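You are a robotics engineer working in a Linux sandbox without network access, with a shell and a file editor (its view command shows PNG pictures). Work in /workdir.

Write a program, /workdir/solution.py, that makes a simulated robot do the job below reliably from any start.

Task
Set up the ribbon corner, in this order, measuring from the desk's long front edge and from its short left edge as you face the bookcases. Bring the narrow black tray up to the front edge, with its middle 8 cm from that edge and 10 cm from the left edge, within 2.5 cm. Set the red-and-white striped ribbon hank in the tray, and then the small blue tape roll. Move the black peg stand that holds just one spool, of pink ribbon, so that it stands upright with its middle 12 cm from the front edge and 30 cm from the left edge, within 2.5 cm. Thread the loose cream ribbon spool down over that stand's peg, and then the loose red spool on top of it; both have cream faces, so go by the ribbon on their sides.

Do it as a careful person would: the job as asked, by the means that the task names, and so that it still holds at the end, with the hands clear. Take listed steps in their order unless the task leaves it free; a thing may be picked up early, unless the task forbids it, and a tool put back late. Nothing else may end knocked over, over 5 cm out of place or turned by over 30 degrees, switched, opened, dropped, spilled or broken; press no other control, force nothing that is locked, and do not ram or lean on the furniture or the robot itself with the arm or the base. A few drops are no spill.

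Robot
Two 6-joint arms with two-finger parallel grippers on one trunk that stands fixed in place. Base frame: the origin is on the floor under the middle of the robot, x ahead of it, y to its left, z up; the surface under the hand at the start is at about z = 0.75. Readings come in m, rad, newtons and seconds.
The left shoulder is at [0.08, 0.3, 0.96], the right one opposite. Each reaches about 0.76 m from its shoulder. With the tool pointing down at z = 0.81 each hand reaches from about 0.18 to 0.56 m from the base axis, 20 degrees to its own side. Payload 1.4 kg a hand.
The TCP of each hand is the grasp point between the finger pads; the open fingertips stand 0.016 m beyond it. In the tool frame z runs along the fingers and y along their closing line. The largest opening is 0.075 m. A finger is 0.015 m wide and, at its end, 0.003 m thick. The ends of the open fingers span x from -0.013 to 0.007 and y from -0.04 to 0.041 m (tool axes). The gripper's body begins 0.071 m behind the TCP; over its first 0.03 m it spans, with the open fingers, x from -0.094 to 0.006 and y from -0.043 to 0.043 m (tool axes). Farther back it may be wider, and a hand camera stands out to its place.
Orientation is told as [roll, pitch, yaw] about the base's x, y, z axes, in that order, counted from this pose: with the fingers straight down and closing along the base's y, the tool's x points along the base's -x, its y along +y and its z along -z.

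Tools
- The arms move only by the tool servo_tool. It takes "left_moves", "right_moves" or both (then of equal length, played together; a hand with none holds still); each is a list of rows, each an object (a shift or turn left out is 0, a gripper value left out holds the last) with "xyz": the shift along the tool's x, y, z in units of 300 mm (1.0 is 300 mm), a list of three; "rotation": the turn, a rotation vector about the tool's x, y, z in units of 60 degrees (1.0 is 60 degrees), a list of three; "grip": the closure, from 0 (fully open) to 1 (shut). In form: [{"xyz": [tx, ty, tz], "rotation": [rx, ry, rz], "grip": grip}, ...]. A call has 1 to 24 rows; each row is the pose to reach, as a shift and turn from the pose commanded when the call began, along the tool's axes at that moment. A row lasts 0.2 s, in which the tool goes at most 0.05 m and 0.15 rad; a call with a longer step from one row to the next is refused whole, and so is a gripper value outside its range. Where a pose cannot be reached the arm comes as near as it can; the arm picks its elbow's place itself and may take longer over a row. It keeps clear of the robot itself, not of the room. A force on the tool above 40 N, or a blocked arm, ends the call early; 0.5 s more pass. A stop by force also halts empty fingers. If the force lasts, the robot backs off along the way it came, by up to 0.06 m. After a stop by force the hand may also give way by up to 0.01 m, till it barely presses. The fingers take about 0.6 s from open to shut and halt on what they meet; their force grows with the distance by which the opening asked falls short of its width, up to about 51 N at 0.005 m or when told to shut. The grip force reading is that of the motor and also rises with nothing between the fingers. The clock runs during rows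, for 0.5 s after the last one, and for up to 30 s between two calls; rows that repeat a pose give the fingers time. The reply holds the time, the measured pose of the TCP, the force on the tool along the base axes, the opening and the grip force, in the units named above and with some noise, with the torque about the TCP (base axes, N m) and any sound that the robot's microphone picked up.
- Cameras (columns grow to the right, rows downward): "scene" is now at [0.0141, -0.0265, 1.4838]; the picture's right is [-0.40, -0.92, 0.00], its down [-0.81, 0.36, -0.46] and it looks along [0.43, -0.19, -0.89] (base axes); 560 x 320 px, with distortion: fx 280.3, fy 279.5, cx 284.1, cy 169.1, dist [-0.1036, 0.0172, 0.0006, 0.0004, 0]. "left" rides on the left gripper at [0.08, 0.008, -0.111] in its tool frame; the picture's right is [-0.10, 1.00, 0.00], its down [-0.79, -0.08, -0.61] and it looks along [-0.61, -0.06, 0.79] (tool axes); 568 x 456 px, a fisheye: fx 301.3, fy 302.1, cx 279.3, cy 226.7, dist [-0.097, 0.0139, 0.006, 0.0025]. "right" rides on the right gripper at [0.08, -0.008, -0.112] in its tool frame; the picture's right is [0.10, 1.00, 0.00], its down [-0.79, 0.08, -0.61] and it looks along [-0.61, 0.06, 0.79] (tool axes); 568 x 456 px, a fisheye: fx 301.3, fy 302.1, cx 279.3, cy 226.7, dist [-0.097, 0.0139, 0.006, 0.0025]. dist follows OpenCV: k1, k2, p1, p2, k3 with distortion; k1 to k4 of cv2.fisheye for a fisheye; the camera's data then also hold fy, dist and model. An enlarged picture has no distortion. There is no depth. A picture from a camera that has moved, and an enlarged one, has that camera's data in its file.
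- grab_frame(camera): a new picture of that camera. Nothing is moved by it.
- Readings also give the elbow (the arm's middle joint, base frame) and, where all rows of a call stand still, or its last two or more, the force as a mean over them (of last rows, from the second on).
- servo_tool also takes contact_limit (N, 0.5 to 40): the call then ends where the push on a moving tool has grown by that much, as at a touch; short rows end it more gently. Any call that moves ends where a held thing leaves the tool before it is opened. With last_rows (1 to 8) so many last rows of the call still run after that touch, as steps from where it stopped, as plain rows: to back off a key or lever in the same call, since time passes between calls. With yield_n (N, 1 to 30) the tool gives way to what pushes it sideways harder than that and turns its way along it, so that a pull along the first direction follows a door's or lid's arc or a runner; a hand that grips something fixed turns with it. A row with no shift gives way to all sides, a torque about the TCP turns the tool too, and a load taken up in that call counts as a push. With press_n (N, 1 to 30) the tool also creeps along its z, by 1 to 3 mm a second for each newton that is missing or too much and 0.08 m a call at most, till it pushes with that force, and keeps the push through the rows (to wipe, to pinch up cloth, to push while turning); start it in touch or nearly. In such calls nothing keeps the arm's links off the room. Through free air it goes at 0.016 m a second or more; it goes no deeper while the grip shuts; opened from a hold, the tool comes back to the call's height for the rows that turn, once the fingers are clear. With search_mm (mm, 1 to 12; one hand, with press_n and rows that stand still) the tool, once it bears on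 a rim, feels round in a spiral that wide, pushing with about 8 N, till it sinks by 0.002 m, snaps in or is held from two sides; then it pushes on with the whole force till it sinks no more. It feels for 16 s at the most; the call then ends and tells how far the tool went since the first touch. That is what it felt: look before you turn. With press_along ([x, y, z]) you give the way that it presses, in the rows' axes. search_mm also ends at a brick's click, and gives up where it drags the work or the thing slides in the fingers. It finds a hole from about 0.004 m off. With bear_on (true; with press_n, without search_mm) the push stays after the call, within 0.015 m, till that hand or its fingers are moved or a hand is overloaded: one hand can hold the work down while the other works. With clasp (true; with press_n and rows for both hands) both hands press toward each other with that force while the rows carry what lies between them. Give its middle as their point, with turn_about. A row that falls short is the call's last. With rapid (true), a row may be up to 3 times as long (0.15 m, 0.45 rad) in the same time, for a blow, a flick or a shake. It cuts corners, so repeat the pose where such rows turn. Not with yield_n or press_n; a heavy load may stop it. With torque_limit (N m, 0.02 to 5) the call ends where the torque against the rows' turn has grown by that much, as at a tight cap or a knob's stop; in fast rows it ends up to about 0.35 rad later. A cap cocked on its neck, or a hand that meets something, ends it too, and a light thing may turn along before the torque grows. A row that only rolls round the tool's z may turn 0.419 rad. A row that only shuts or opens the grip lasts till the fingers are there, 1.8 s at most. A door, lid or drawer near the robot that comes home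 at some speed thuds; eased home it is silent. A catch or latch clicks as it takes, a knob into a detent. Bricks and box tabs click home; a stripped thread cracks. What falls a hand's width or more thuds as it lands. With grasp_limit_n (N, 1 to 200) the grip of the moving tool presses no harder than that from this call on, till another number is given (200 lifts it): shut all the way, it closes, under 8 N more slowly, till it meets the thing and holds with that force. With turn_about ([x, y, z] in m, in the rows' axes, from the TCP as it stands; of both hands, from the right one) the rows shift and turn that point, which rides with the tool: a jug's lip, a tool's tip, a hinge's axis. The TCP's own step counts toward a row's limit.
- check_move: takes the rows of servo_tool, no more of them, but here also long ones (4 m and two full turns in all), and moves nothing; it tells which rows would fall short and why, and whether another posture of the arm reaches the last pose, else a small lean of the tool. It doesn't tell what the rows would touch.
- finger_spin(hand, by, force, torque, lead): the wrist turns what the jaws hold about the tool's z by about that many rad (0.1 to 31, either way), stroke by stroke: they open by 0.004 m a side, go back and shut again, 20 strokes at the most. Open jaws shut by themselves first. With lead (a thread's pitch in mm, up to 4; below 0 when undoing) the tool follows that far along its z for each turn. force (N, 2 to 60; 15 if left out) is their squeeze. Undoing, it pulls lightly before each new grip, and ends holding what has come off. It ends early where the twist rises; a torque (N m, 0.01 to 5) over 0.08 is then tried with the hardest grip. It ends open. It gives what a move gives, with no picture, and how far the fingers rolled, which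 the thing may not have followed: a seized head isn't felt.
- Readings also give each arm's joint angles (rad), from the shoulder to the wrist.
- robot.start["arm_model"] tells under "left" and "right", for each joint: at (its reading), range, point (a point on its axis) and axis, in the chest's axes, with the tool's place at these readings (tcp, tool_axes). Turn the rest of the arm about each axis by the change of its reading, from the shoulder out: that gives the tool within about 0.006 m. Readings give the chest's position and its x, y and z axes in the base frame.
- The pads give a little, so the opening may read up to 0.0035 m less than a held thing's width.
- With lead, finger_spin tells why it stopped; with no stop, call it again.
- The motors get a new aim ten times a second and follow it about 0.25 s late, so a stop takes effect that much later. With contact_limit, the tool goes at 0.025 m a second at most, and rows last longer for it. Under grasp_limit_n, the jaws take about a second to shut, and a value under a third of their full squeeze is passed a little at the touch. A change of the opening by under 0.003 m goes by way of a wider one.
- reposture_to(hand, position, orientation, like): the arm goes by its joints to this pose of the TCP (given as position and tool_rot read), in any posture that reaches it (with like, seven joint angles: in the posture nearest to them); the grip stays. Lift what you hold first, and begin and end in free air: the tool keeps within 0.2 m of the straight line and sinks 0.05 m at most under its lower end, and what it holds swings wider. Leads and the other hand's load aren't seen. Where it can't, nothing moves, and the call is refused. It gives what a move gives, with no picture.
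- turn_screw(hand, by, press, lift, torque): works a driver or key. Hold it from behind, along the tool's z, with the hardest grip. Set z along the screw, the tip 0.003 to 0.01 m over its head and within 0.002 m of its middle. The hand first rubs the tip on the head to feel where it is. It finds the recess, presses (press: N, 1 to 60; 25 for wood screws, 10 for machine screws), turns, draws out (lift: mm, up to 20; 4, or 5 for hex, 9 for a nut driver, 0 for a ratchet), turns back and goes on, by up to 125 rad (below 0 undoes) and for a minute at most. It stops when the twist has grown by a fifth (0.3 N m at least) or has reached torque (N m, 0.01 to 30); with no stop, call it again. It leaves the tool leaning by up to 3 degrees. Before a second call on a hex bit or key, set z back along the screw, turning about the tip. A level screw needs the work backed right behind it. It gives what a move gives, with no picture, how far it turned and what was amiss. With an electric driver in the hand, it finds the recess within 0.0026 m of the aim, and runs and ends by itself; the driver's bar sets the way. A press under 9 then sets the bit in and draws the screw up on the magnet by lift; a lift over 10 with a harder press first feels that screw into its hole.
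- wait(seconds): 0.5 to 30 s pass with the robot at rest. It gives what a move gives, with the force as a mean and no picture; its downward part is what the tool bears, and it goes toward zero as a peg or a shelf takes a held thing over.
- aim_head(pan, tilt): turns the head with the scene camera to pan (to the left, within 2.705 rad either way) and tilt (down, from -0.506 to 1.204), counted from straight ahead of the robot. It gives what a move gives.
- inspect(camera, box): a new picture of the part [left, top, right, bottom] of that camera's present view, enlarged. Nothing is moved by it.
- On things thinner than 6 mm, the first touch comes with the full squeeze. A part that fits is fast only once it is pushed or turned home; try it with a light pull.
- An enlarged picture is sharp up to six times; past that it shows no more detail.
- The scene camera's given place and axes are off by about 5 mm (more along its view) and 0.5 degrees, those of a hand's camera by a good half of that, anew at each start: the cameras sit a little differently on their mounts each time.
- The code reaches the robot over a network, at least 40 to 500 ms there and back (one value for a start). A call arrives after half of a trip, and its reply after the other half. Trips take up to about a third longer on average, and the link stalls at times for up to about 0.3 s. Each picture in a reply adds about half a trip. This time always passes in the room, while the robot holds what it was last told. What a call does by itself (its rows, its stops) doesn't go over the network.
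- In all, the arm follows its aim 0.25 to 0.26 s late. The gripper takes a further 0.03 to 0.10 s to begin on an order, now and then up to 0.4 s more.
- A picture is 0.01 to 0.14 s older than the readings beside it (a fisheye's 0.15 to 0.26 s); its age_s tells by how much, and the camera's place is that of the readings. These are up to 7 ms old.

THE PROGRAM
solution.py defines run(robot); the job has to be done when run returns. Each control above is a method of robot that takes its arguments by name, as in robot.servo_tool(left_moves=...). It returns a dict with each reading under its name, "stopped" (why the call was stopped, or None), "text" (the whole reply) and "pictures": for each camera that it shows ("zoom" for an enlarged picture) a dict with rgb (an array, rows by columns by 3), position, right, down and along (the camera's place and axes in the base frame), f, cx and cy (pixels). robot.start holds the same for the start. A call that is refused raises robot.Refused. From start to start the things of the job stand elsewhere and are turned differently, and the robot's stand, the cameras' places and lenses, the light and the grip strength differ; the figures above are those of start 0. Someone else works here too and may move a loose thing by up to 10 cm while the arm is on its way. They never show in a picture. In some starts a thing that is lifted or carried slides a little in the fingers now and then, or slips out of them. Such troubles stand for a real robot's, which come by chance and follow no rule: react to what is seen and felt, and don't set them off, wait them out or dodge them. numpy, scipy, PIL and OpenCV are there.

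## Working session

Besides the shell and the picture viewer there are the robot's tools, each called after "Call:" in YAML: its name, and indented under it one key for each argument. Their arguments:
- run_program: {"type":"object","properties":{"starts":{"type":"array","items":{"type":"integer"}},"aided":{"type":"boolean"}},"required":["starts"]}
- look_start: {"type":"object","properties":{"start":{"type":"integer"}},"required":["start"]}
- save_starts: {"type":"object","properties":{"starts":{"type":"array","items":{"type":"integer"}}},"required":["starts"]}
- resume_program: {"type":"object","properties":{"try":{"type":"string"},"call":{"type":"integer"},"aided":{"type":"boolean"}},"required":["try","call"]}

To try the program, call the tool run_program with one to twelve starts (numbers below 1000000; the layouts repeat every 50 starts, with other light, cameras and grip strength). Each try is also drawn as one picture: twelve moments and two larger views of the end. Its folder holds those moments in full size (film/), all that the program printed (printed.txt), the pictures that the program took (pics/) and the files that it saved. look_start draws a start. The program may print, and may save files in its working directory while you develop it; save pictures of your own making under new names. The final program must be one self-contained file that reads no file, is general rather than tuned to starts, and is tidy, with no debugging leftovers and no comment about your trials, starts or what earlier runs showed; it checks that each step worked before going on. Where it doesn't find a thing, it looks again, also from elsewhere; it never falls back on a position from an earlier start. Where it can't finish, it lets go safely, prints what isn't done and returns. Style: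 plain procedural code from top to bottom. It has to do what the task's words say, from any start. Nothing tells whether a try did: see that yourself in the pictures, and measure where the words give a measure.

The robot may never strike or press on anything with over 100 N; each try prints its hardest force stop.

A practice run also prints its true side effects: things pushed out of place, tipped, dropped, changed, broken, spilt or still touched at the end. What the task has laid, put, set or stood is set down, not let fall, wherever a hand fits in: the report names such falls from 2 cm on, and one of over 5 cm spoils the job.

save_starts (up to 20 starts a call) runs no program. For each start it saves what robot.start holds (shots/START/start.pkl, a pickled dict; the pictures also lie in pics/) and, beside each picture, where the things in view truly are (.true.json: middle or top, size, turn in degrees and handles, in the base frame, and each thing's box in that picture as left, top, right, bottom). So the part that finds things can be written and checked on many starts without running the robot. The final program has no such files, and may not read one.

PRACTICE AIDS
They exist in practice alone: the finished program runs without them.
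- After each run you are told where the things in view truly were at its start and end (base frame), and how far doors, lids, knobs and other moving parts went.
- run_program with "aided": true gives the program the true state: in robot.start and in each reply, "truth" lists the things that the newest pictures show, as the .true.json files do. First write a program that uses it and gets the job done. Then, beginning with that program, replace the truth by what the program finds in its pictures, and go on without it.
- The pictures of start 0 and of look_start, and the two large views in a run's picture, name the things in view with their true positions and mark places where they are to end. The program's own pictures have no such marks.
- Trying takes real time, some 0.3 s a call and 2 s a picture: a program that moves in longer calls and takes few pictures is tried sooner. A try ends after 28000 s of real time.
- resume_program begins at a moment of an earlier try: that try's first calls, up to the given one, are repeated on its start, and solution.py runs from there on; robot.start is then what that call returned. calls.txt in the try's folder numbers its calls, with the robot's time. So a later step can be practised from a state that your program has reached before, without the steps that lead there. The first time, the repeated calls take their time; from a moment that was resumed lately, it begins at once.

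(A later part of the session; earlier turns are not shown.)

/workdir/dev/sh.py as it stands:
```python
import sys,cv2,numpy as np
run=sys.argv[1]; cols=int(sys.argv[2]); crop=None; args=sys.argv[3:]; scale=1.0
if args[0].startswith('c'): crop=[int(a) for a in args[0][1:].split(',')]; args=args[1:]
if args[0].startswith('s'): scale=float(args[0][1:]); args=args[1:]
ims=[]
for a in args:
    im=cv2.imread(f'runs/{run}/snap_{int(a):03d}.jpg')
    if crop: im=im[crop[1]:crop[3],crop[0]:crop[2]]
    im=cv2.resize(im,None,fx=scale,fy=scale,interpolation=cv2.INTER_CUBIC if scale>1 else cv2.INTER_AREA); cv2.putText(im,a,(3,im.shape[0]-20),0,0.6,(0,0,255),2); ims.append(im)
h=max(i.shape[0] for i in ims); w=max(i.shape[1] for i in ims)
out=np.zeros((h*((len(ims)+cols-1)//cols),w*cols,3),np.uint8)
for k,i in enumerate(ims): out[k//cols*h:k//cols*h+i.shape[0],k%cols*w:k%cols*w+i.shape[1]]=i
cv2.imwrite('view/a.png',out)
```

Call:
run_program:
  starts: [3,21,7]

```text
start 3: the program ran to its end; ended at 424 s after 353 calls; force stops 0; side effects: none; picture: runs/024_start3/film.png
truly, at the start (base frame, m): ribbon tray middle [0.622, 0.09, 0.758], turned 0.0 degrees; white packing desk middle [0.705, -0.9, 0.375], turned -90.0 degrees; striped ribbon hank middle [0.492, 0.205, 0.757], turned 16.0 degrees; ribbon tray top [0.622, 0.09, 0.754], turned 0.0 degrees; washi tape roll middle [0.482, 0.026, 0.758], turned 161.0 degrees; tall ribbon stand middle [0.458, -0.064, 0.82], turned -30.0 degrees; ribbon spool middle [0.427, -0.188, 0.762], turned 19.0 degrees; ribbon spool middle [0.282, -0.164, 0.762], turned -110.0 degrees; sheet of tissue paper middle [0.355, -0.39, 0.75], its own corners [[0.255, -0.265, 0.75], [0.255, -0.515, 0.75], [0.455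, -0.515, 0.75], [0.455, -0.265, 0.75]], 100% lying open; ribbon spool middle [0.458, -0.064, 0.77], turned -30.0 degrees; flat yellow parcel middle [0.653, -0.428, 0.757], turned -32.0 degrees; flat pink parcel middle [0.658, -0.434, 0.764], turned -31.0 degrees; bubble wrap sheet middle [0.649, -0.445, 0.752], turned -90.0 degrees; small filled mailer middle [0.698, -0.427, 0.833], turned -90.0 degrees; crumpled filled mailer middle [0.776, -0.238, 0.85], turned -90.0 degrees
truly, at the end (base frame, m): ribbon tray middle [0.308, 0.15, 0.758], turned -1.0 degrees; white packing desk middle [0.705, -0.9, 0.375], turned -90.0 degrees; striped ribbon hank middle [0.309, 0.111, 0.761], turned -2.0 degrees; ribbon tray top [0.308, 0.15, 0.754], turned -1.0 degrees; washi tape roll middle [0.307, 0.194, 0.762], turned 174.0 degrees; tall ribbon stand middle [0.348, -0.053, 0.82], turned -31.0 degrees; ribbon spool middle [0.349, -0.053, 0.793], turned 19.0 degrees; ribbon spool middle [0.349, -0.053, 0.816], turned -114.0 degrees; sheet of tissue paper middle [0.355, -0.39, 0.75], its own corners [[0.255, -0.265, 0.75], [0.255, -0.515, 0.75], [0.455, -0.515, 0.75], [0.455, -0.265, 0.75]], 100% lying open; flat yellow parcel middle [0.653, -0.428, 0.757], turned -32.0 degrees; flat pink parcel middle [0.658, -0.434, 0.764], turned -31.0 degrees; bubble wrap sheet middle [0.649, -0.445, 0.752], turned -90.0 degrees; small filled mailer middle [0.698, -0.427, 0.833], turned -90.0 degrees; order card middle [0.53, -0.715, 0.75], turned -90.0 degrees; ribbon spool middle [0.348, -0.052, 0.77], turned -31.0 degrees
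Trying again: the cream spool is not where it was
The ribbon corner is set up.

start 21: the program ran to its end; ended at 708 s after 684 calls; force stops 0; side effects: none; picture: runs/024_start21/film.png
truly, at the start (base frame, m): ribbon tray middle [0.684, -0.06, 0.758], turned 0.0 degrees; white packing desk middle [0.805, -0.95, 0.375], turned -90.0 degrees; striped ribbon hank middle [0.637, 0.167, 0.757], turned -43.0 degrees; ribbon tray top [0.684, -0.06, 0.754], turned 0.0 degrees; washi tape roll middle [0.595, -0.001, 0.758], turned -143.0 degrees; tall ribbon stand middle [0.581, -0.133, 0.82], turned 158.0 degrees; ribbon spool middle [0.506, -0.242, 0.762], turned 140.0 degrees; ribbon spool middle [0.381, -0.211, 0.762], turned -140.0 degrees; sheet of tissue paper middle [0.455, -0.44, 0.75], its own corners [[0.355, -0.315, 0.75], [0.355, -0.565, 0.75], [0.555, -0.565, 0.75], [0.555, -0.315, 0.75]], 100% lying open; ribbon spool middle [0.581, -0.133, 0.77], turned 158.0 degrees; flat yellow parcel middle [0.753, -0.478, 0.757], turned -32.0 degrees; flat pink parcel middle [0.758, -0.484, 0.764], turned -31.0 degrees; bubble wrap sheet middle [0.749, -0.495, 0.752], turned -90.0 degrees; small filled mailer middle [0.798, -0.477, 0.833], turned -90.0 degrees
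truly, at the end (base frame, m): ribbon tray middle [0.401, 0.097, 0.758], turned -1.0 degrees; white packing desk middle [0.805, -0.95, 0.375], turned -90.0 degrees; striped ribbon hank middle [0.399, 0.058, 0.767], turned 178.0 degrees; ribbon tray top [0.401, 0.097, 0.754], turned -1.0 degrees; washi tape roll middle [0.403, 0.143, 0.762], turned -160.0 degrees; tall ribbon stand middle [0.444, -0.102, 0.82], turned 162.0 degrees; ribbon spool middle [0.443, -0.101, 0.793], turned 135.0 degrees; ribbon spool middle [0.443, -0.102, 0.816], turned -140.0 degrees; sheet of tissue paper middle [0.455, -0.44, 0.75], its own corners [[0.355, -0.315, 0.75], [0.355, -0.565, 0.75], [0.555, -0.565, 0.75], [0.555, -0.315, 0.75]], 100% lying open; ribbon spool middle [0.444, -0.101, 0.77], turned 162.0 degrees
Trying again: the fingers do not get round the hank
Trying again: the fingers do not get round the hank
Trying again: the fingers do not get round the hank
Trying again: the right hand was stopped: stopped in row 7 (right hand): the held thing left the tool; the commanded pose is now the measured one
The ribbon corner is set up.

start 7: the program ran to its end; ended at 576 s after 499 calls; force stops 0; side effects: none; picture: runs/024_start7/film.png
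truly, at the start (base frame, m): ribbon tray middle [0.633, -0.074, 0.758], turned 0.0 degrees; white packing desk middle [0.755, -0.95, 0.375], turned -90.0 degrees; striped ribbon hank middle [0.537, 0.108, 0.757], turned 145.0 degrees; ribbon tray top [0.633, -0.074, 0.754], turned 0.0 degrees; washi tape roll middle [0.465, 0.168, 0.758], turned -78.0 degrees; tall ribbon stand middle [0.534, -0.107, 0.82], turned 73.0 degrees; ribbon spool middle [0.516, -0.234, 0.762], turned -93.0 degrees; ribbon spool middle [0.316, -0.205, 0.762], turned 2.0 degrees; sheet of tissue paper middle [0.405, -0.44, 0.75], its own corners [[0.305, -0.315, 0.75], [0.305, -0.565, 0.75], [0.505, -0.565, 0.75], [0.505, -0.315, 0.75]], 100% lying open; ribbon spool middle [0.534, -0.107, 0.77], turned 73.0 degrees; flat yellow parcel middle [0.703, -0.478, 0.757], turned -32.0 degrees; flat pink parcel middle [0.708, -0.484, 0.764], turned -31.0 degrees; bubble wrap sheet middle [0.699, -0.495, 0.752], turned -90.0 degrees; small filled mailer middle [0.748, -0.477, 0.833], turned -90.0 degrees; crumpled filled mailer middle [0.826, -0.288, 0.85], turned -90.0 degrees
truly, at the end (base frame, m): ribbon tray middle [0.36, 0.1, 0.758], turned -1.0 degrees; white packing desk middle [0.755, -0.95, 0.375], turned -90.0 degrees; striped ribbon hank middle [0.359, 0.052, 0.761], turned 179.0 degrees; ribbon tray top [0.36, 0.1, 0.754], turned -1.0 degrees; washi tape roll middle [0.361, 0.144, 0.762], turned -80.0 degrees; tall ribbon stand middle [0.395, -0.098, 0.82], turned 73.0 degrees; ribbon spool middle [0.397, -0.099, 0.793], turned -100.0 degrees; ribbon spool middle [0.396, -0.099, 0.816], turned 0.0 degrees; sheet of tissue paper middle [0.405, -0.44, 0.75], its own corners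 [[0.305, -0.315, 0.75], [0.305, -0.565, 0.75], [0.505, -0.565, 0.75], [0.505, -0.315, 0.75]], 100% lying open; ribbon spool middle [0.395, -0.098, 0.77], turned 73.0 degrees; flat yellow parcel middle [0.703, -0.478, 0.757], turned -32.0 degrees; flat pink parcel middle [0.708, -0.484, 0.764], turned -31.0 degrees; bubble wrap sheet middle [0.699, -0.495, 0.752], turned -90.0 degrees; small filled mailer middle [0.748, -0.477, 0.833], turned -90.0 degrees
Trying again: the fingers do not get round the tray
Trying again: the cream spool is not where it was
The ribbon corner is set up.
```

```bash
cd /workdir; cat > dev/lg.sh <<'EOF'
#!/bin/bash
# usage: lg.sh run [level]
f=/workdir/runs/$1/dev_log.txt
case ${2:-1} in
0) grep "STEP\|SETB\|plan \|desk raw" $f;;
1) grep -v "tilt \[.*rows\|  = \|rel \|look left\|look right\|mount\|snap\|lower \|settle \| left: on\| scene: on\| right: on\|travel" $f;;
2) grep -v "tilt \[.*rows\|  = \|rel \|look left\|look right\|mount\|snap" $f;;
3) cat $f;;
esac
EOF
chmod +x dev/lg.sh; dev/lg.sh 024_start21 1 | head -150
```

```text
   7.0 desk raw [0.3391 0.2115] 0.004 closer (array([0.328, 0.21 ]), np.float64(0.0))
   7.0   redness 0.6948907375335693
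   7.0   redness -0.019395824521780014
   7.0 STEP tray
   7.0  plan tray: cost 5.16 left pick [ 0.674  0.018  0.773 -0.017  0.873  0.   ] place [ 0.39   0.176  0.773 -0.     0.873  0.   ] width 0.003
  29.3   over rim: miss [-12.8  -0.2 -10.4]
  32.8   over rim: miss [-1.1 -0.2  0. ]
  37.9   at grip: seen=True miss [-1.9  0.2 -1.2]
  40.3   shut: 0.0021 force 32.3
  41.7    in hand tray: [ 1.4  0.  -1.2] rot [0.  0.4 0. ] at [ -0.6 -65.4  21.6]
  49.0    in hand tray: [0.2 0.  0.1] rot [0. 0. 0.] at [ -0.4 -65.4  21.7]
  59.9 STEP tray
  59.9  plan tray: cost 0.00 left pick [ 0.411  0.122  0.769 -1.573 -0.     0.   ] place [ 0.408  0.11   0.769 -1.571 -0.     0.   ] width 0.0557
  71.8   over rim: miss [ 0.1 -0.3 -1.5]
  79.8   at grip: seen=True miss [ 1.7 -1.8  1.1]
  81.5   shut: 0.0554 force 31.0
  82.9    in hand tray: [-0.2  0.  -0.4] rot [-0.   0.2 -0. ] at [-0.3  0.3  8.6]
  84.0    in hand tray: [0.  0.  0.1] rot [-0.  0. -0.] at [-0.2  0.3  8.7]
  96.9 STEP hank
  96.9  plan hank: cost 1.78 left pick [0.641 0.174 0.77  0.818 0.785 0.   ] place [ 0.409  0.076  0.774 -1.557  0.785  0.   ] width 0.047
 110.8   over rim: miss [-3.1 -0.1  1.4]
 114.1   over rim: miss [1.2 1.1 0.5]
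 120.1   at grip: seen=False miss [ 2.4 -0.4  1.2]
 127.3   over rim: miss [ 0.2 -0.6 -0.2]
 132.4   over rim: miss [-0.6 -0.3 -0.6]
 137.7   over rim: miss [ 1.9  0.2 -1. ]
 143.8   at grip: seen=True miss [ 2.3 -6.3 -2.4]
 149.1   over rim: miss [-3.4  6.7  4.1]
 152.2   over rim: miss [-0.7  0.3 -1.5]
 156.5   over rim: miss [ 0.8  0.  -0.6]
 161.6 SETBACK the fingers do not get round the hank
 169.9 STEP hank
 169.9  plan hank: cost 2.12 left pick [0.641 0.174 0.77  0.817 0.785 0.   ] place [ 0.409  0.076  0.774 -1.557  0.785  0.   ] width 0.047
 182.1   over rim: miss [0.1 1.6 1.4]
 189.2   at grip: seen=False miss [1.1 1.  0.7]
 195.2   over rim: miss [0.8 0.7 0.5]
 202.2   at grip: seen=True miss [ 0.9 -7.4 -2. ]
 204.6   over rim: miss [0.5 5.8 0.9]
 207.7   over rim: miss [-0.2 -0.4  0.3]
 212.8   over rim: miss [-2.2 -0.8  0.7]
 219.9   over rim: miss [-0.8  0.8 -0.4]
 228.8   over rim: miss [ 0.1  0.9 -0.3]
 233.9   over rim: miss [1.2 0.1 0.4]
 241.0   at grip: seen=False miss [1.  1.6 0.8]
 242.2 SETBACK the fingers do not get round the hank
 251.6 STEP hank
 251.6  plan hank: cost 2.23 left pick [0.641 0.174 0.77  0.817 0.785 0.   ] place [ 0.409  0.076  0.774 -1.557  0.785  0.   ] width 0.047
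 262.2   over rim: miss [-0.   0.4  0.9]
 268.3   over rim: miss [-1.9  0.5 -0.3]
 274.3   over rim: miss [-1.7  0.3  1.8]
 280.4   over rim: miss [ 0.5  0.7 -0.8]
 288.4   over rim: miss [-1.3 -0.4 -0.1]
 295.5   at grip: seen=False miss [-1.8 -1.  -1.2]
 297.6   over rim: miss [0.9 0.6 0.1]
 305.6   at grip: seen=True miss [-0.1 -0.3 -8.8]
 313.0   over rim: miss [ 0.  -5.5 12.8]
 316.6   over rim: miss [2.3 1.1 0.4]
 318.7 SETBACK the fingers do not get round the hank
 327.0 STEP hank
 327.0  plan hank: cost 2.37 left pick [0.641 0.174 0.77  0.82  0.785 0.   ] place [ 0.409  0.076  0.774 -1.557  0.785  0.   ] width 0.047
 337.5   over rim: miss [-1.3  0.1  0. ]
 344.5   at grip: seen=True miss [ 1.1  1.  -1.8]
 346.5   shut: 0.043 force 27.5
 347.8    in hand hank: [-6.3  0.   9.6] rot [0.  0.1 0. ] at [-2.8  0.8 17.8]
 357.2    in hand hank: [ 0.1 -0.  -0.1] rot [ 0. -0.  0.] at [-2.7  1.  17.8]
 357.2   over compartment: [ 3.9  2.7 28. ]
 362.4   over compartment: [-1.2 -0.3 15.3]
 364.6   over compartment: [-0.3 -1.5 12.5]
 375.2 STEP roll
 375.2  plan roll: cost 0.47 left pick [ 0.599  0.013  0.77  -0.785  0.663  0.   ] place [ 0.406  0.16   0.774 -1.041  0.663  0.   ] width 0.036
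 387.4   over rim: miss [-0.4  1.  -2. ]
 391.5   over rim: miss [-0.6 -0.3 -0.6]
 396.6   over rim: miss [ 0.2 -0.1  1.3]
 403.6   at grip: seen=True miss [ 2.5 -0.7  0.8]
 405.3   shut: 0.0349 force 29.9
 406.7    in hand roll: [ 0.5  0.  -0.6] rot [-0.   0.3 -0. ] at [ 6.4  0.4 11.6]
 412.2    in hand roll: [ 0.1  0.  -0.1] rot [-0.   0.1 -0. ] at [ 6.5  0.4 11.5]
 412.2   over compartment: [ 3.8 -3.7 28.2]
 417.4   over compartment: [-0.1  1.2 15. ]
 422.4   over compartment: [1.4 3.5 1.3]
 431.9 STEP stand
 431.9  plan stand: cost 0.44 right pick [ 0.582 -0.121  0.872 -0.     0.663  0.   ] place [ 0.444 -0.09   0.872 -0.     0.663  0.   ] width 0.008
 441.2   over rim: miss [-1.1 -0.9 -0.7]
 455.1   at grip: seen=True miss [-2.1  1.  -0.2]
 457.3   shut: 0.0069 force 45.3
 458.6    in hand stand: [ 1.1  0.  -0.4] rot [0.  0.3 0. ] at [67.5  0.6 98.3]
 462.0    in hand stand: [-0.3  0.   0.9] rot [-0.  -1.4  0. ] at [67.1  0.5 99.2]
 475.2 STEP cream spool
 475.2  plan cream spool: cost 2.80 right pick [ 0.51  -0.229  0.77  -1.571 -0.35   0.   ] place [ 0.451 -0.092  0.801 -1.571 -0.35   0.   ] width 0.068
 496.9   over rim: miss [-1.5 -1.2 -0. ]
 502.9   over rim: miss [-0.4  3.1 -0.8]
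 505.1   over rim: miss [-0.3 -0.8 -0.3]
 513.3   over rim: miss [ 0.1  0.1 -0.1]
 522.3   at grip: seen=True miss [-0.5  0.1  1.9]
 523.6   shut: 0.0659 force 31.1
 525.0    in hand cream spool: [-1.1  0.  -0.5] rot [ 0.  -0.3  0. ] at [-3.   0.3 10.4]
 527.1 SETBACK the right hand was stopped: stopped in row 7 (right hand): the held thing left the tool; the commanded pose is now the measured one
 546.5   redness -0.015469342470169067
 546.5 STEP cream spool
 546.5  plan cream spool: cost 2.76 right pick [ 0.511 -0.227  0.77  -1.571 -0.35   0.   ] place [ 0.451 -0.092  0.801 -1.571 -0.35   0.   ] width 0.068
 565.5   over rim: miss [-0.4  0.9 -1.8]
 574.5   at grip: seen=True miss [-0.7  1.7 -2.9]
 575.9   shut: 0.0653 force 30.3
 577.2    in hand cream spool: [-0.3  0.  -0.5] rot [ 0.  -0.4  0. ] at [-2.4  0.4  5.8]
 583.1   spool at [  4.05  -5.72 162.74] (scene z 163.6) force [4.1, -0.4, -0.1]
 584.6   spool at [ -1.17   1.04 154.1 ] (scene z 155.1) force [7.8, 0.4, 0.4]
 588.9   spool at [ -0.88   1.38 143.8 ] (scene z 145.2) force [-1.2, -0.3, 1.3]
 591.3   spool at [  0.62   1.76 155.99] (scene z 157.7) force [-2.4, 0.8, -3.5]
 596.6   spool at [  0.55  -1.37 144.19] (scene z 147.2) force [6.9, 0.9, -1.3]
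 597.9   spool at [ -0.21  -1.4  155.45] (scene z 158.9) force [-4.5, -1.7, -3.0]
 603.1   spool at [ -0.45   0.22 142.19] (scene z 144.0) force [-2.4, 0.1, 0.5]
 607.4   spool at [ -0.05   0.26 134.05] (scene z 135.6) force [-0.5, -0.1, 1.4]
 633.3 STEP red spool
 633.3  plan red spool: cost 2.77 right pick [ 0.387 -0.198  0.77  -1.571 -0.35   0.   ] place [ 0.451 -0.091  0.824 -1.571 -0.35   0.   ] width 0.068
 651.0   over rim: miss [-0.9  0.9 -0.3]
 660.0   at grip: seen=True miss [-1.   2.1  1.1]
 661.3   shut: 0.0659 force 30.4
 662.7    in hand red spool: [-0.4  0.  -0. ] rot [-0.  -0.2  0. ] at [-3.5  0.4  9.6]
 667.4   spool at [  4.32  -6.38 161.76] (scene z 163.1) force [-4.0, -1.5, -1.3]
 668.9   spool at [  0.86   0.53 154.39] (scene z 156.2) force [3.4, 0.5, 0.8]
 673.1   spool at [ -2.94   1.56 141.14] (scene z 143.1) force [-3.5, -0.3, -0.6]
 674.6   spool at [  0.94   0.19 153.81] (scene z 154.8) force [-2.6, 0.3, -1.8]
 678.9   spool at [  0.74   0.01 143.06] (scene z 144.2) force [-0.3, 0.9, 0.7]
 683.1   spool at [ -0.56  -0.38 131.41] (scene z 132.5) force [-0.9, 0.1, 0.8]
```

```bash
cd /workdir && dev/lg.sh 024_start21 3 | sed -n '/96.9 STEP hank/,/169.9 STEP/p' | grep -v "  = " | head -120;  dev/lg.sh 024_start21 3 | sed -n '/327.0 STEP hank/,/STEP roll/p' | grep -v "  = " | head -120
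```

```text
  96.9 STEP hank
  96.9  plan hank: cost 1.78 left pick [0.641 0.174 0.77  0.818 0.785 0.   ] place [ 0.409  0.076  0.774 -1.557  0.785  0.   ] width 0.047
  96.9  travel left to [0.641 0.174 0.821 0.818 0.785 0.   ] z=0.922 stops=2 cost=0.40
 102.3     snap 18 hank 0.76
 102.3    rel hank [49.8 -6.5 50.9] zoom=False
 102.3    hank: tilt [-0. -0.] pos [-6.5  8.5 -2.3] rows=5 chi=3
 102.3   look left: ['hank'] errors [-0.1 -0.9  2.1 -0.2  0.2 -4. ] [14.5  7.5 -0.6]
 103.9     snap 19 hank 0.62
 103.9    rel hank [15.7 -4.8 29.1] zoom=False
 103.9    hank: tilt [ 0. -0.] pos [-2.3 -0.5 -0.4] rows=5 chi=0
 103.9   look left: ['hank'] errors [-0.2 -0.9  2.2 -0.2  0.2 -4. ] [13.9  7.3 -0.5]
 110.8   settle left n=6 miss=[ 1.5 -0.6  1. ] twist=0.4
 110.8     snap 20 hank 0.63
 110.8    rel hank [12.9  0.2 26.3] zoom=False
 110.8    hank: tilt [0. 0.] pos [-0.8 -2.8 -0.3] rows=5 chi=1
 110.8   look left: ['hank'] errors [-0.3 -0.9  2.2 -0.2  0.2 -4. ] [13.8  7.  -0.6]
 110.8   over rim: miss [-3.1 -0.1  1.4]
 111.9   lower left 5.9 miss=[-2.8  2.7 -4. ] F=[-1.4, 0.9, -0.4]
 114.1   settle left n=1 miss=[-0.5  0.  -1.3] twist=0.2
 114.1     snap 21 hank 0.62
 114.1    rel hank [17.6  1.4 25.3] zoom=False
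 114.1    hank: tilt [ 0. -0.] pos [ 0.7 -0.4 -0.1] rows=5 chi=0
 114.1   look left: ['hank'] errors [-0.3 -0.9  2.2 -0.2  0.2 -3.9] [14.   7.  -0.6]
 114.1   over rim: miss [1.2 1.1 0.5]
 115.2   lower left 8.4 miss=[-0.8  0.5 -2.5] F=[-8.9, 4.0, 0.8]
 116.2   lower left 5.6 miss=[-0.2  0.5 -0.2] F=[2.2, -0.3, 0.8]
 117.2   lower left 2.8 miss=[-0.  -0.2 -1. ] F=[0.3, 0.0, 1.6]
 118.2   lower left 0.0 miss=[-0.7 -0.1  0.2] F=[-8.0, 3.0, 2.3]
 119.2   lower left 2.4 miss=[ 0.8 -0.5  2.3] F=[1.3, -0.7, 1.1]
 120.1   lower left 0.0 miss=[-0.3 -0.9 -1.6] F=[-12.6, 4.7, 2.6]
 120.1   settle left n=0 miss=[-0.3 -0.9 -2.6] twist=0.1
 120.1     snap 22 hank 0.50
 120.1   look left: [] errors [-0.3 -0.9  2.2 -0.2  0.2 -3.9] [14.   7.  -0.6]
 120.1   at grip: seen=False miss [ 2.4 -0.4  1.2]
 127.3   settle left n=6 miss=[-0.2  0.4 -0.1] twist=0.1
 127.3     snap 23 hank 0.59
 127.3    rel hank [16.7 -0.4 24.4] zoom=False
 127.3    hank: tilt [-0.  0.] pos [-0.5  1.  -0.1] rows=5 chi=0
 127.3   look left: ['hank'] errors [-0.3 -0.9  2.2 -0.2  0.2 -4. ] [13.8  7.2 -0.6]
 127.3   over rim: miss [ 0.2 -0.6 -0.2]
 128.5   lower left 7.5 miss=[-0.9  0.4 -2.3] F=[6.0, -2.8, -0.9]
 129.5   lower left 5.0 miss=[ 1.8 -1.4  5.7] F=[-4.8, 1.6, 0.9]
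 130.5   lower left 2.5 miss=[-2.7  0.9 -7.2] F=[-5.7, 3.1, 0.5]
 132.4   settle left n=1 miss=[0.3 0.2 0.9] twist=0.2
 132.4     snap 24 hank 0.60
 132.4    rel hank [16.5 -0.  24.2] zoom=False
 132.4    hank: tilt [ 0. -0.] pos [ 0.2  0.4 -0. ] rows=5 chi=0
 132.4   look left: ['hank'] errors [-0.3 -0.9  2.2 -0.2  0.2 -4. ] [13.9  7.2 -0.6]
 132.4   over rim: miss [-0.6 -0.3 -0.6]
 133.6   lower left 6.8 miss=[ 1.2  0.1 -0.7] F=[-6.0, 2.6, 0.5]
 134.6   lower left 4.6 miss=[-3.   1.1 -4.7] F=[-0.7, 0.3, 1.6]
 137.7   settle left n=2 miss=[-0.2 -0.6 -0.4] twist=0.1
 137.7     snap 25 hank 0.68
 137.7    rel hank [18.1  0.7 24.1] zoom=False
 137.7    hank: tilt [0. 0.] pos [1.4 0.7 0.2] rows=5 chi=0
 137.7   look left: ['hank'] errors [-0.2 -0.9  2.2 -0.2  0.2 -4. ] [14.2  7.3 -0.6]
 137.7   over rim: miss [ 1.9  0.2 -1. ]
 138.9   lower left 8.0 miss=[-1.2 -0.4 -2.7] F=[3.0, -1.2, -0.2]
 139.8   lower left 5.3 miss=[-0.8 -0.1 -1.4] F=[3.6, -1.0, 1.2]
 140.8   lower left 2.7 miss=[-0.5 -0.1 -3.3] F=[0.4, -0.3, 1.3]
 141.8   lower left 0.0 miss=[ 0.9 -0.2  0.5] F=[-4.7, 3.3, 1.7]
 142.8   lower left 2.3 miss=[-1.   1.   2.2] F=[-1.7, 0.6, 1.5]
 143.8   lower left 0.0 miss=[-1.4  0.1 -0.5] F=[2.8, -0.3, -0.3]
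 143.8   settle left n=0 miss=[-1.4  0.1 -1.5] twist=0.4
 143.8     snap 26 hank 0.56
 143.8    rel hank [ 7.2 -6.  11.4] zoom=True
 143.8    hank: tilt [-0.  0.] pos [-3.6  7.  -1.7] rows=5 chi=6
 143.8   look left: ['hank'] errors [ 0.1 -0.8  2.3 -0.1  0.3 -3.9] [13.   8.4 -0.5]
 143.8   at grip: seen=True miss [ 2.3 -6.3 -2.4]
 149.1   settle left n=4 miss=[ 0.3 -0.3  1.2] twist=0.2
 149.1     snap 27 hank 0.62
 149.1    rel hank [13.3  6.9 29.2] zoom=False
 149.1    hank: tilt [-0. -0.] pos [ 1.2 -9.   2.1] rows=5 chi=7
 149.1   look left: ['hank'] errors [-0.3 -0.9  2.2 -0.2  0.1 -3.8] [13.3  7.2 -0.4]
 149.1   over rim: miss [-3.4  6.7  4.1]
 152.2   settle left n=3 miss=[ 0.2 -0.   0.9] twist=0.3
 152.2     snap 28 hank 0.66
 152.2    rel hank [15.7  1.  22.9] zoom=False
 152.2    hank: tilt [ 0. -0.] pos [ 0.9  0.  -0.9] rows=5 chi=0
 152.2   look left: ['hank'] errors [-0.3 -0.9  2.2 -0.2  0.1 -3.8] [13.7  7.2 -0.5]
 152.2   over rim: miss [-0.7  0.3 -1.5]
 153.4   lower left 5.7 miss=[-2.8  1.6 -7.8] F=[-8.2, 4.1, 0.6]
 156.5   settle left n=2 miss=[-0.7 -0.1  0.5] twist=0.2
 156.5     snap 29 hank 0.62
 156.5    rel hank [17.7  0.4 24. ] zoom=False
 156.5    hank: tilt [ 0. -0.] pos [-0.1  0.7  0.8] rows=5 chi=0
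 156.5   look left: ['hank'] errors [-0.2 -0.9  2.1 -0.2  0.2 -3.8] [13.5  7.3 -0.5]
 156.5   over rim: miss [ 0.8  0.  -0.6]
 157.7   lower left 7.6 miss=[-0.5 -0.5  0.7] F=[5.2, -3.2, -1.0]
 158.7   lower left 5.1 miss=[ 1.9 -0.8  4.3] F=[7.3, -3.9, -0.6]
 159.6   lower left 2.5 miss=[ 0.1 -0.4 -1.9] F=[-3.2, 2.5, -0.7]
 160.6   lower left 0.0 miss=[-3.2  1.  -5.4] F=[0.6, -0.8, 1.2]
 161.6 SETBACK the fingers do not get round the hank
 164.7  travel left to [ 0.33  0.43  0.92 -0.   -0.    0.  ] z=0.920 stops=2 cost=0.41
 169.9     snap 30 tray 0.99
 169.9     snap 30 hank 0.87
 169.9     snap 30 roll 0.69
 169.9     snap 30 stand 0.88
 169.9     snap 30 cream spool 0.95
 169.9     snap 30 red spool 0.97
 169.9 STEP hank
 327.0 STEP hank
 327.0  plan hank: cost 2.37 left pick [0.641 0.174 0.77  0.82  0.785 0.   ] place [ 0.409  0.076  0.774 -1.557  0.785  0.   ] width 0.047
 327.0  travel left to [0.641 0.174 0.821 0.82  0.785 0.   ] z=0.921 stops=2 cost=0.40
 332.5     snap 58 hank 0.75
 332.5    rel hank [40.7 -0.3 44.4] zoom=False
 332.5    hank: tilt [ 0. -0.] pos [1.4 1.  5.6] rows=5 chi=5
 332.5   look left: ['hank'] errors [-0.2 -0.5  0.3  1.3  0.1 -3.7] [12.5  8.5 -1. ]
 333.9     snap 59 hank 0.62
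 333.9    rel hank [19.5 -4.1 29.8] zoom=False
 333.9    hank: tilt [ 0. -0.] pos [-2.1  0.2 -4.2] rows=5 chi=3
 333.9   look left: ['hank'] errors [-0.3 -0.3  0.5  1.3  0.1 -3.7] [12.6  8.4 -1.1]
 337.5   settle left n=2 miss=[ 0.9 -0.2  0.9] twist=0.1
 337.5     snap 60 hank 0.60
 337.5    rel hank [15.2  0.4 24.8] zoom=False
 337.5    hank: tilt [0. 0.] pos [ 0.3 -0.9 -0. ] rows=5 chi=0
 337.5   look left: ['hank'] errors [-0.3 -0.3  0.5  1.3  0.1 -3.7] [12.7  8.2 -1.1]
 337.5   over rim: miss [-1.3  0.1  0. ]
 338.7   lower left 6.8 miss=[0.8 0.1 2.5] F=[-5.2, 2.3, -0.7]
 339.6   lower left 4.5 miss=[-0.3  0.8  0.3] F=[6.4, -3.2, 0.0]
 340.6   lower left 2.3 miss=[-0.   1.  -1.5] F=[0.2, 0.3, 1.1]
 341.6   lower left 0.0 miss=[-0.3  1.2 -1.8] F=[0.9, -0.3, 1.1]
 342.6   lower left 4.5 miss=[-0.5  0.6  1.3] F=[-10.7, 5.0, 1.2]
 343.5   lower left 2.3 miss=[-0.6  0.4 -1.2] F=[-7.1, 2.8, 0.7]
 344.5   lower left 0.0 miss=[0.4 0.5 1. ] F=[-2.0, 0.9, 0.5]
 344.5   settle left n=0 miss=[ 0.4  0.5 -0. ] twist=0.4
 344.5     snap 61 hank 0.54
 344.5    rel hank [ 6.1  2.1 11.6] zoom=True
 344.5    hank: tilt [-0. -0.] pos [ 3.1  0.7 -0.8] rows=5 chi=1
 344.5   look left: ['hank'] errors [-0.2 -0.2  0.4  1.3  0.  -3.7] [13.7  8.3 -1.3]
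 344.5   at grip: seen=True miss [ 1.1  1.  -1.8]
 346.5   shut: 0.043 force 27.5
 347.8     snap 62 hank 0.69
 347.8    in hand hank: [-6.3  0.   9.6] rot [0.  0.1 0. ] at [-2.8  0.8 17.8]
 347.8  travel left to [ 0.409  0.084  0.803 -1.557  0.791  0.   ] z=0.803 stops=2 cost=0.27
 357.2   settle left n=1 miss=[-0.3 -0.  -1.1] twist=0.3
 357.2     snap 63 hank 0.68
 357.2    in hand hank: [ 0.1 -0.  -0.1] rot [ 0. -0.  0.] at [-2.7  1.  17.8]
 357.2     snap 64 tray 0.99
 357.2    rel tray [48.5 -3.6 10.6] zoom=False
 357.2     snap 64 stand 0.82
 357.2    rel stand [-117.7  173.7  192.9] zoom=False
 357.2    tray: tilt [-0.4 -0.6] pos [3.3 2.6 2.5] rows=5 chi=1
 357.2    stand: tilt [1.2 0.7] pos [ 0.  12.8 -1.2] rows=5 chi=11
 357.2   look left: ['tray', 'stand'] errors [-0.3 -0.7  0.5  0.9  0.4 -3.1] [13.8 12.4 -1.2]
 357.2   over compartment: [ 3.9  2.7 28. ]
 358.5   lower left 10.0 miss=[ 0.3 -0.9 -0.1] F=[-2.8, 0.9, 0.4]
 359.5   lower left 7.5 miss=[-0.6 -0.2  0.3] F=[1.5, -0.1, 0.9]
 360.5   lower left 5.0 miss=[ 0.2  0.1 -0.2] F=[0.2, 0.8, 0.3]
 361.4   lower left 2.5 miss=[ 0.   0.5 -0.6] F=[1.2, -0.2, 1.2]
 362.4   lower left 0.0 miss=[1.2 0.4 0.2] F=[-3.6, 1.4, 0.4]
 362.4     snap 65 tray 0.98
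 362.4    rel tray [41.4  1.8 -0.6] zoom=False
 362.4     snap 65 stand 0.83
 362.4    rel stand [-124.9  182.8  178.8] zoom=False
 362.4    tray: tilt [-0.3  0. ] pos [ 0.1 -0.  -0.1] rows=5 chi=0
 362.4    stand: tilt [0.5 0.2] pos [-3.4  7.5  0.6] rows=5 chi=4
 362.4   look left: ['tray', 'stand'] errors [-0.2 -0.7  0.7  0.8  0.4 -3. ] [13.6 12.8 -1.2]
 362.4   over compartment: [-1.2 -0.3 15.3]
 363.6   lower left 2.3 miss=[ 1.4 -0.1  0.8] F=[-1.2, 0.5, 1.2]
 364.6   lower left 0.0 miss=[-0.9  1.6 -1.9] F=[0.9, 1.4, 1.8]
 364.6     snap 66 tray 0.96
 364.6    rel tray [40.1  0.2 -3.8] zoom=False
 364.6     snap 66 stand 0.74
 364.6    rel stand [-127.9  182.6  179.4] zoom=False
 364.6    tray: tilt [-0.2  0.2] pos [-1.1  0.2 -0.1] rows=5 chi=0
 364.6    stand: tilt [3.3 1.6] pos [-5.8 10.  -0.5] rows=3 chi=20
 364.6   look left: ['tray', 'stand'] errors [-0.2 -0.7  0.7  0.7  0.3 -3. ] [13.4 12.9 -1.2]
 364.6   over compartment: [-0.3 -1.5 12.5]
 368.3     snap 67 hank 0.47
 368.3   look left: [] errors [-0.2 -0.7  0.7  0.7  0.3 -3. ] [13.4 12.9 -1.2]
 368.3     snap 68 set
 368.3  travel left to [ 0.33  0.43  0.92 -0.   -0.    0.  ] z=0.920 stops=2 cost=0.35
 375.2     snap 69 tray 1.00
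 375.2     snap 69 hank 0.70
 375.2     snap 69 roll 0.68
 375.2     snap 69 stand 0.90
 375.2     snap 69 cream spool 0.97
 375.2     snap 69 red spool 0.98
 375.2 STEP roll
```

```bash
cd /workdir && python3 dev/sh.py 024_start21 4 s0.7 18 20 22 26 61 62 63 65 66 67 68 69
```

```text
(no output)
```

View /workdir/view/a.png

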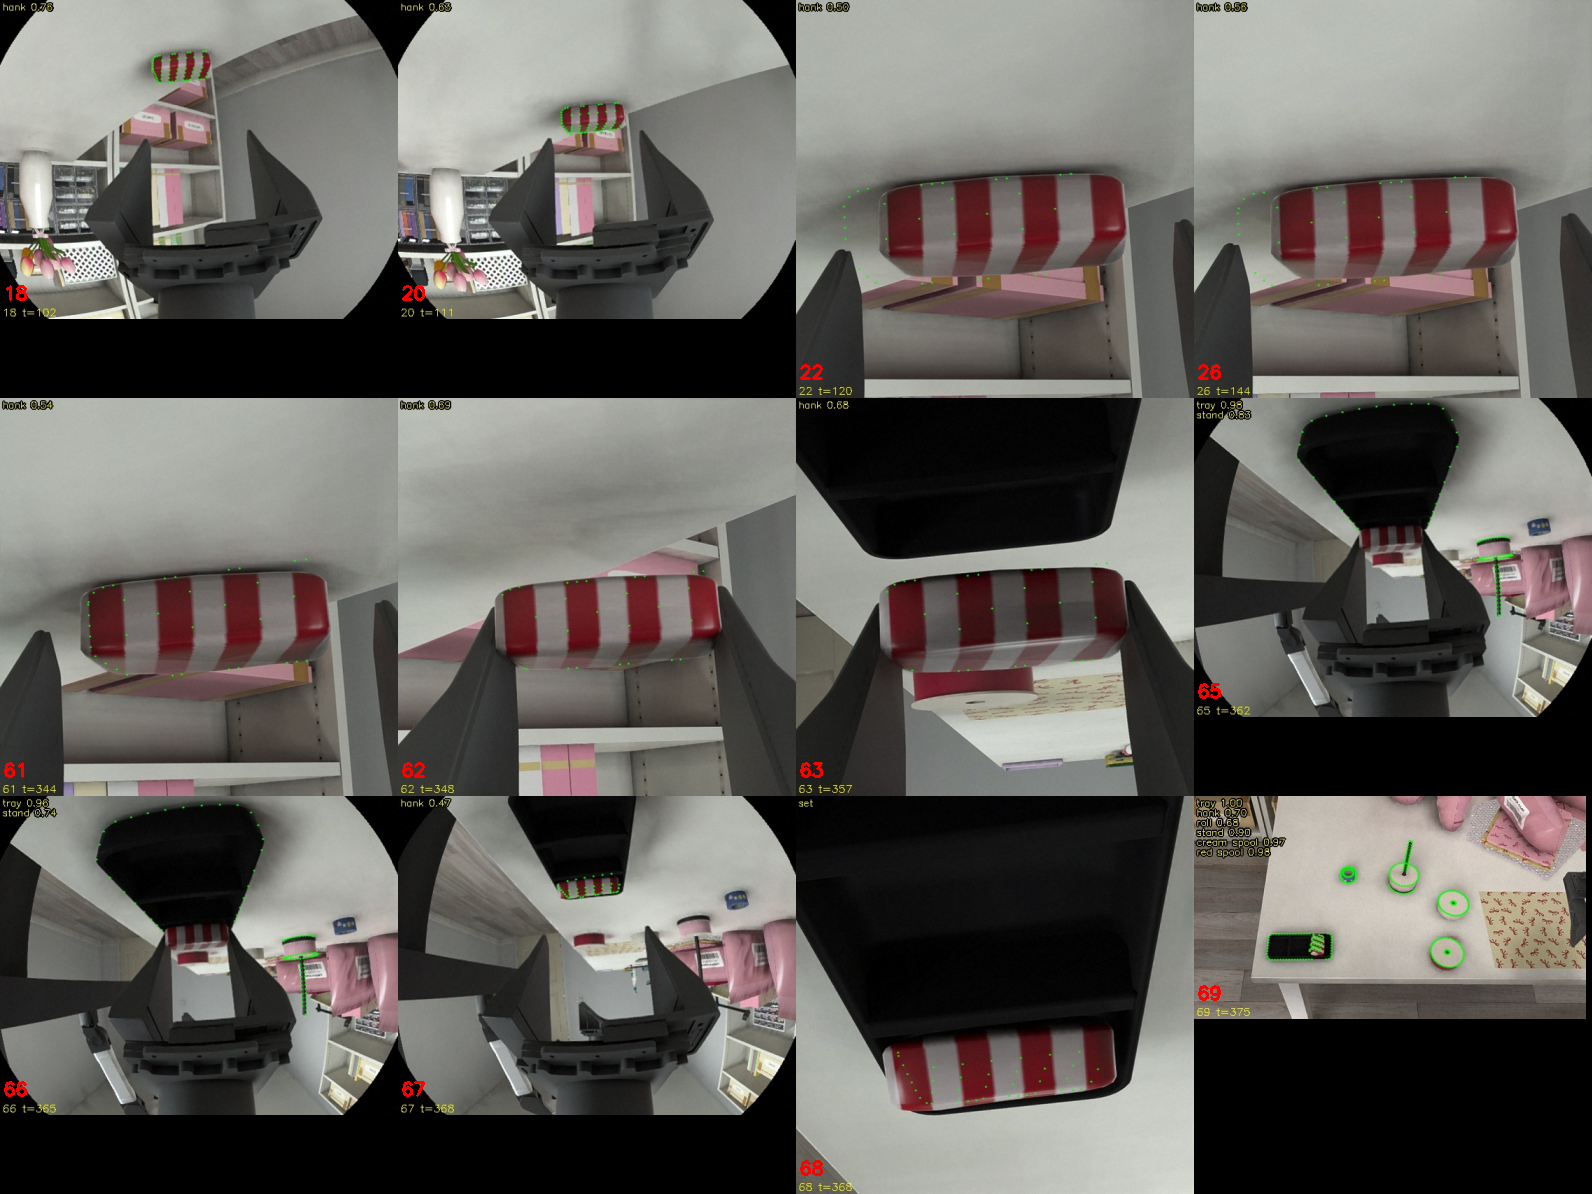

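```bash
cd /workdir && dev/lg.sh 024_start3 1 | sed -n '/STEP hank/,/STEP roll/p'; dev/lg.sh 024_start7 1 | sed -n '/STEP tray/,/STEP roll/p'; cat dev/tools.py; ls runs; cat runs/024_start21/pics/$(ls runs/024_start21/pics | grep zoom.json | sed -n 8p)
```

```text
  96.6 STEP hank
  96.6  plan hank: cost 0.03 left pick [ 0.483  0.205  0.77  -1.294 -0.     0.   ] place [ 0.305  0.106  0.774 -1.569 -0.     0.   ] width 0.047
 108.0   over rim: miss [ 1.4 -0.1 -0.5]
 114.9   at grip: seen=True miss [-0.7  1.4  1.5]
 116.8   shut: 0.0429 force 27.9
 118.4    in hand hank: [-3.7  0.   8.9] rot [ 0.  -0.1 -0. ] at [-5.2 -1.  21.7]
 124.1    in hand hank: [-0.   0.   0.4] rot [ 0.  -0.1 -0. ] at [-5.2 -1.2 22. ]
 124.1   over compartment: [ 5.2  1.2 24.9]
 129.0   over compartment: [-0.3  0.4 15.1]
 135.9   over compartment: [-1.  -1.5 -1. ]
 147.0 STEP roll
   7.6 STEP tray
   7.6  plan tray: cost 1.12 right pick [ 0.637 -0.142  0.774  0.001  0.663  0.   ] place [ 0.36   0.033  0.774 -0.     0.663  0.   ] width 0.003
  27.3   over rim: miss [-1.6 -0.9 -0.3]
  30.9   over rim: miss [ 1.5  0.4 -0.3]
  35.6   over rim: miss [-1.9  0.2  0.4]
  39.3   over rim: miss [0.5 0.3 0. ]
  49.3   over rim: miss [-3.6  0.9 -1.9]
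  52.9   over rim: miss [ 2.   0.1 -1.6]
  64.0   over rim: miss [2.6 0.4 1.6]
  73.0   at grip: seen=False miss [-1.9 -0.2 -1.6]
  77.8   over rim: miss [-0.8  0.7  1.1]
  84.6   at grip: seen=False miss [ 0.5 -0.1 -0. ]
  86.0 SETBACK the fingers do not get round the tray
  97.6 STEP tray
  97.6  plan tray: cost 1.12 right pick [ 0.637 -0.142  0.774  0.001  0.663  0.   ] place [ 0.36   0.033  0.774 -0.     0.663  0.   ] width 0.003
 113.0   over rim: miss [-2.7 -0.3  1.6]
 118.7   at grip: seen=False miss [1.1 0.  1.3]
 125.7   over rim: miss [ 1.5 -1.1  1.6]
 132.5   at grip: seen=False miss [0.8 0.2 1.4]
 138.5   over rim: miss [ 0.6 -0.8  0.2]
 144.2   at grip: seen=False miss [2.2 0.2 2.2]
 152.1   over rim: miss [-0.3 -0.4 -1.6]
 157.8   at grip: seen=False miss [-0.3 -0.8 -0.3]
 163.9   over rim: miss [ 1.5 -0.1 -2.5]
 169.7   at grip: seen=True miss [-2.7  1.4  2.8]
 172.2   shut: 0.0019 force 35.1
 173.7    in hand tray: [0.7 0.  0.5] rot [ 0.  -0.5 -0. ] at [ 2.7 66.  18.8]
 183.5    in hand tray: [0.2 0.  0. ] rot [0.  0.1 0. ] at [ 2.9 65.9 18.8]
 197.8 STEP hank
 197.8  plan hank: cost 0.68 right pick [0.541 0.101 0.77  0.935 0.785 0.   ] place [ 0.367  0.048  0.774  1.582  0.785 -0.   ] width 0.047
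 211.2   over rim: miss [ 0.3 -0.7 -2. ]
 218.1   at grip: seen=True miss [ 0.3 -1.3  1.7]
 220.1   shut: 0.0427 force 28.8
 222.1    in hand hank: [-3.9  0.   6.5] rot [0.  0.1 0. ] at [-0.8 -0.5 20.3]
 227.4    in hand hank: [ 0.3  0.  -0.2] rot [0.  0.1 0. ] at [-0.6 -0.6 20.1]
 227.4   over compartment: [ 0.6 -0.7 27.8]
 233.4   over compartment: [-0.8  0.4 15.4]
 237.0   over compartment: [-0.7  0.5  6. ]
 248.6 STEP roll
import pickle, glob, json, time, sys
def draw(view, items, scale=1.0, gamma=1.0):
    im = view['rgb'][...,::-1].copy()
    if gamma != 1: im = (255*(im/255.)**gamma).astype(np.uint8)
    im = cv2.resize(im, None, fx=scale, fy=scale, interpolation=cv2.INTER_CUBIC)
    for shape, pose, *col in items:
        pts, px, n, l = edges_in_view(view, shape, pose)
        for u in px:
            cv2.circle(im, tuple(np.round(((u+0.5)*scale-0.5)*16).astype(int)), 16, col[0] if col else (0,255,0), -1, cv2.LINE_AA, 4)
    return im
def sheet(ims, cols, size=None, name='view/a.png'):
    if size: ims = [cv2.resize(i, (size, int(size*i.shape[0]/i.shape[1])), interpolation=cv2.INTER_AREA) for i in ims]
    h = max(i.shape[0] for i in ims); w = max(i.shape[1] for i in ims)
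    out = np.zeros((h*((len(ims)+cols-1)//cols), w*cols, 3), np.uint8)
    for k, i in enumerate(ims): out[k//cols*h:k//cols*h+i.shape[0], k%cols*w:k%cols*w+i.shape[1]] = i
    cv2.imwrite(name, out)
def label(im, text, y=14):
    cv2.putText(im, text, (3,y), cv2.FONT_HERSHEY_SIMPLEX, 0.5, (0,0,0), 3, cv2.LINE_AA)
    cv2.putText(im, text, (3,y), cv2.FONT_HERSHEY_SIMPLEX, 0.5, (0,255,255), 1, cv2.LINE_AA)
    return im
def load_pic(path):
    d = json.load(open(path.replace('.png','.json')))
    d = {k:(np.array(v) if isinstance(v,list) else v) for k,v in d.items()}
    d['rgb'] = cv2.imread(path)[...,::-1].copy()
    return d
np.set_printoptions(precision=4, suppress=True, linewidth=170)
def world_shape(things, centre):
    items=[]
    for t in things:
        if 'centre' not in t: continue
        c=np.array(t['centre'],float); y=np.radians(t.get('yaw',0))
        if t['name']=='ribbon tray': items.append((tray_edges,upright([*c[:2],0.75825],y)))
        if t['name']=='washi tape roll': items.append((roll_edges,upright([*c[:2],0.7579])))
        if t['name']=='striped ribbon hank': items.append((hank_edges,upright([*c[:2],0.7575],y)))
        if t['name']=='ribbon spool' and c[2]<0.765: items.append((spool_edges,upright([*c[:2],0.7615])))
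        if t['name']=='tall ribbon stand': items.append((stand_edges,upright([*c[:2],0.75])))
    def shape(eye):
        out=[]
        for s,p in items:
            p=shifted(p,-centre); r=s(apply(inverse(p),eye)).copy()
            r[:,:3]=apply(p,r[:,:3]); r[:,3:6]=r[:,3:6]@p[:3,:3].T; r[:,6:9]=r[:,6:9]@p[:3,:3].T
            out.append(r)
        return np.vstack(out)
    return shape,items
def fk_chain(m,q):
    Tm=np.eye(4); pts=[]; axs=[]
    for i in range(7):
        a=np.array(m['axis'][i]); p=np.array(m['point'][i])+[0,0,0.96]
        pts.append(apply(Tm,p)); axs.append(Tm[:3,:3]@a)
        Rr=turn(a*(q[i]-m['at'][i])); Tm=Tm@frame(Rr,p-Rr@p)
    return np.array(pts),np.array(axs),Tm@frame(np.array(m['tool_axes']).T,np.array(m['tcp'])+[0,0,0.96])

def plot(series, w=700, h=170, title='', xs=None, dots=False):
    im=np.full((h,w,3),255,np.uint8); series=[np.asarray(s,float) for s in series]
    lo=min(np.nanmin(s) for s in series); hi=max(np.nanmax(s) for s in series); hi+=1e-9
    cols=[(200,0,0),(0,0,200),(0,150,0),(150,0,150),(0,120,150),(0,0,0)]
    Y=lambda v:int(h-8-(v-lo)/(hi-lo)*(h-22))
    if lo<0<hi: cv2.line(im,(0,Y(0)),(w,Y(0)),(200,200,200),1)
    for k,s in enumerate(series):
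        x=np.arange(len(s)) if xs is None else np.asarray(xs[k],float)
        x0,x1=(0,len(s)-1) if xs is None else (min(np.min(a) for a in xs),max(np.max(a) for a in xs))
        P=[(int(8+(a-x0)/(x1-x0+1e-12)*(w-16)),Y(v)) for a,v in zip(x,s) if np.isfinite(v)]
        if not dots: cv2.polylines(im,[np.array(P)],False,cols[k%6],1,cv2.LINE_AA)
        for p in P: cv2.circle(im,p,2,cols[k%6],-1)
    cv2.putText(im,f'{title} [{lo:.3g},{hi:.3g}]'+('' if xs is None else f' x[{x0:.3g},{x1:.3g}]'),(3,12),0,0.45,(0,0,0),1,cv2.LINE_AA); cv2.rectangle(im,(0,0),(w-1,h-1),(0,0,0))
    return im
002_start7
004_start0
005_start0
006_start19
007_start19
008_start1
009_start0
010_start0
010_start3
011_start0
012_start0
013_start0
014_start0
015_start0
016_start0
017_start0
018_start0
019_start0
020_start0
021_start0
022_start0
023_start1
023_start2
023_start4
024_start21
024_start3
024_start7
{"position": [0.4011, 0.1918, 0.8977], "right": [0.9993, -0.0378, 0.0047], "down": [-0.0327, -0.7896, 0.6128], "along": [-0.0195, -0.6125, -0.7903], "f": 443.8, "cx": 313.5, "cy": 398.8, "age_s": 0.197}
```

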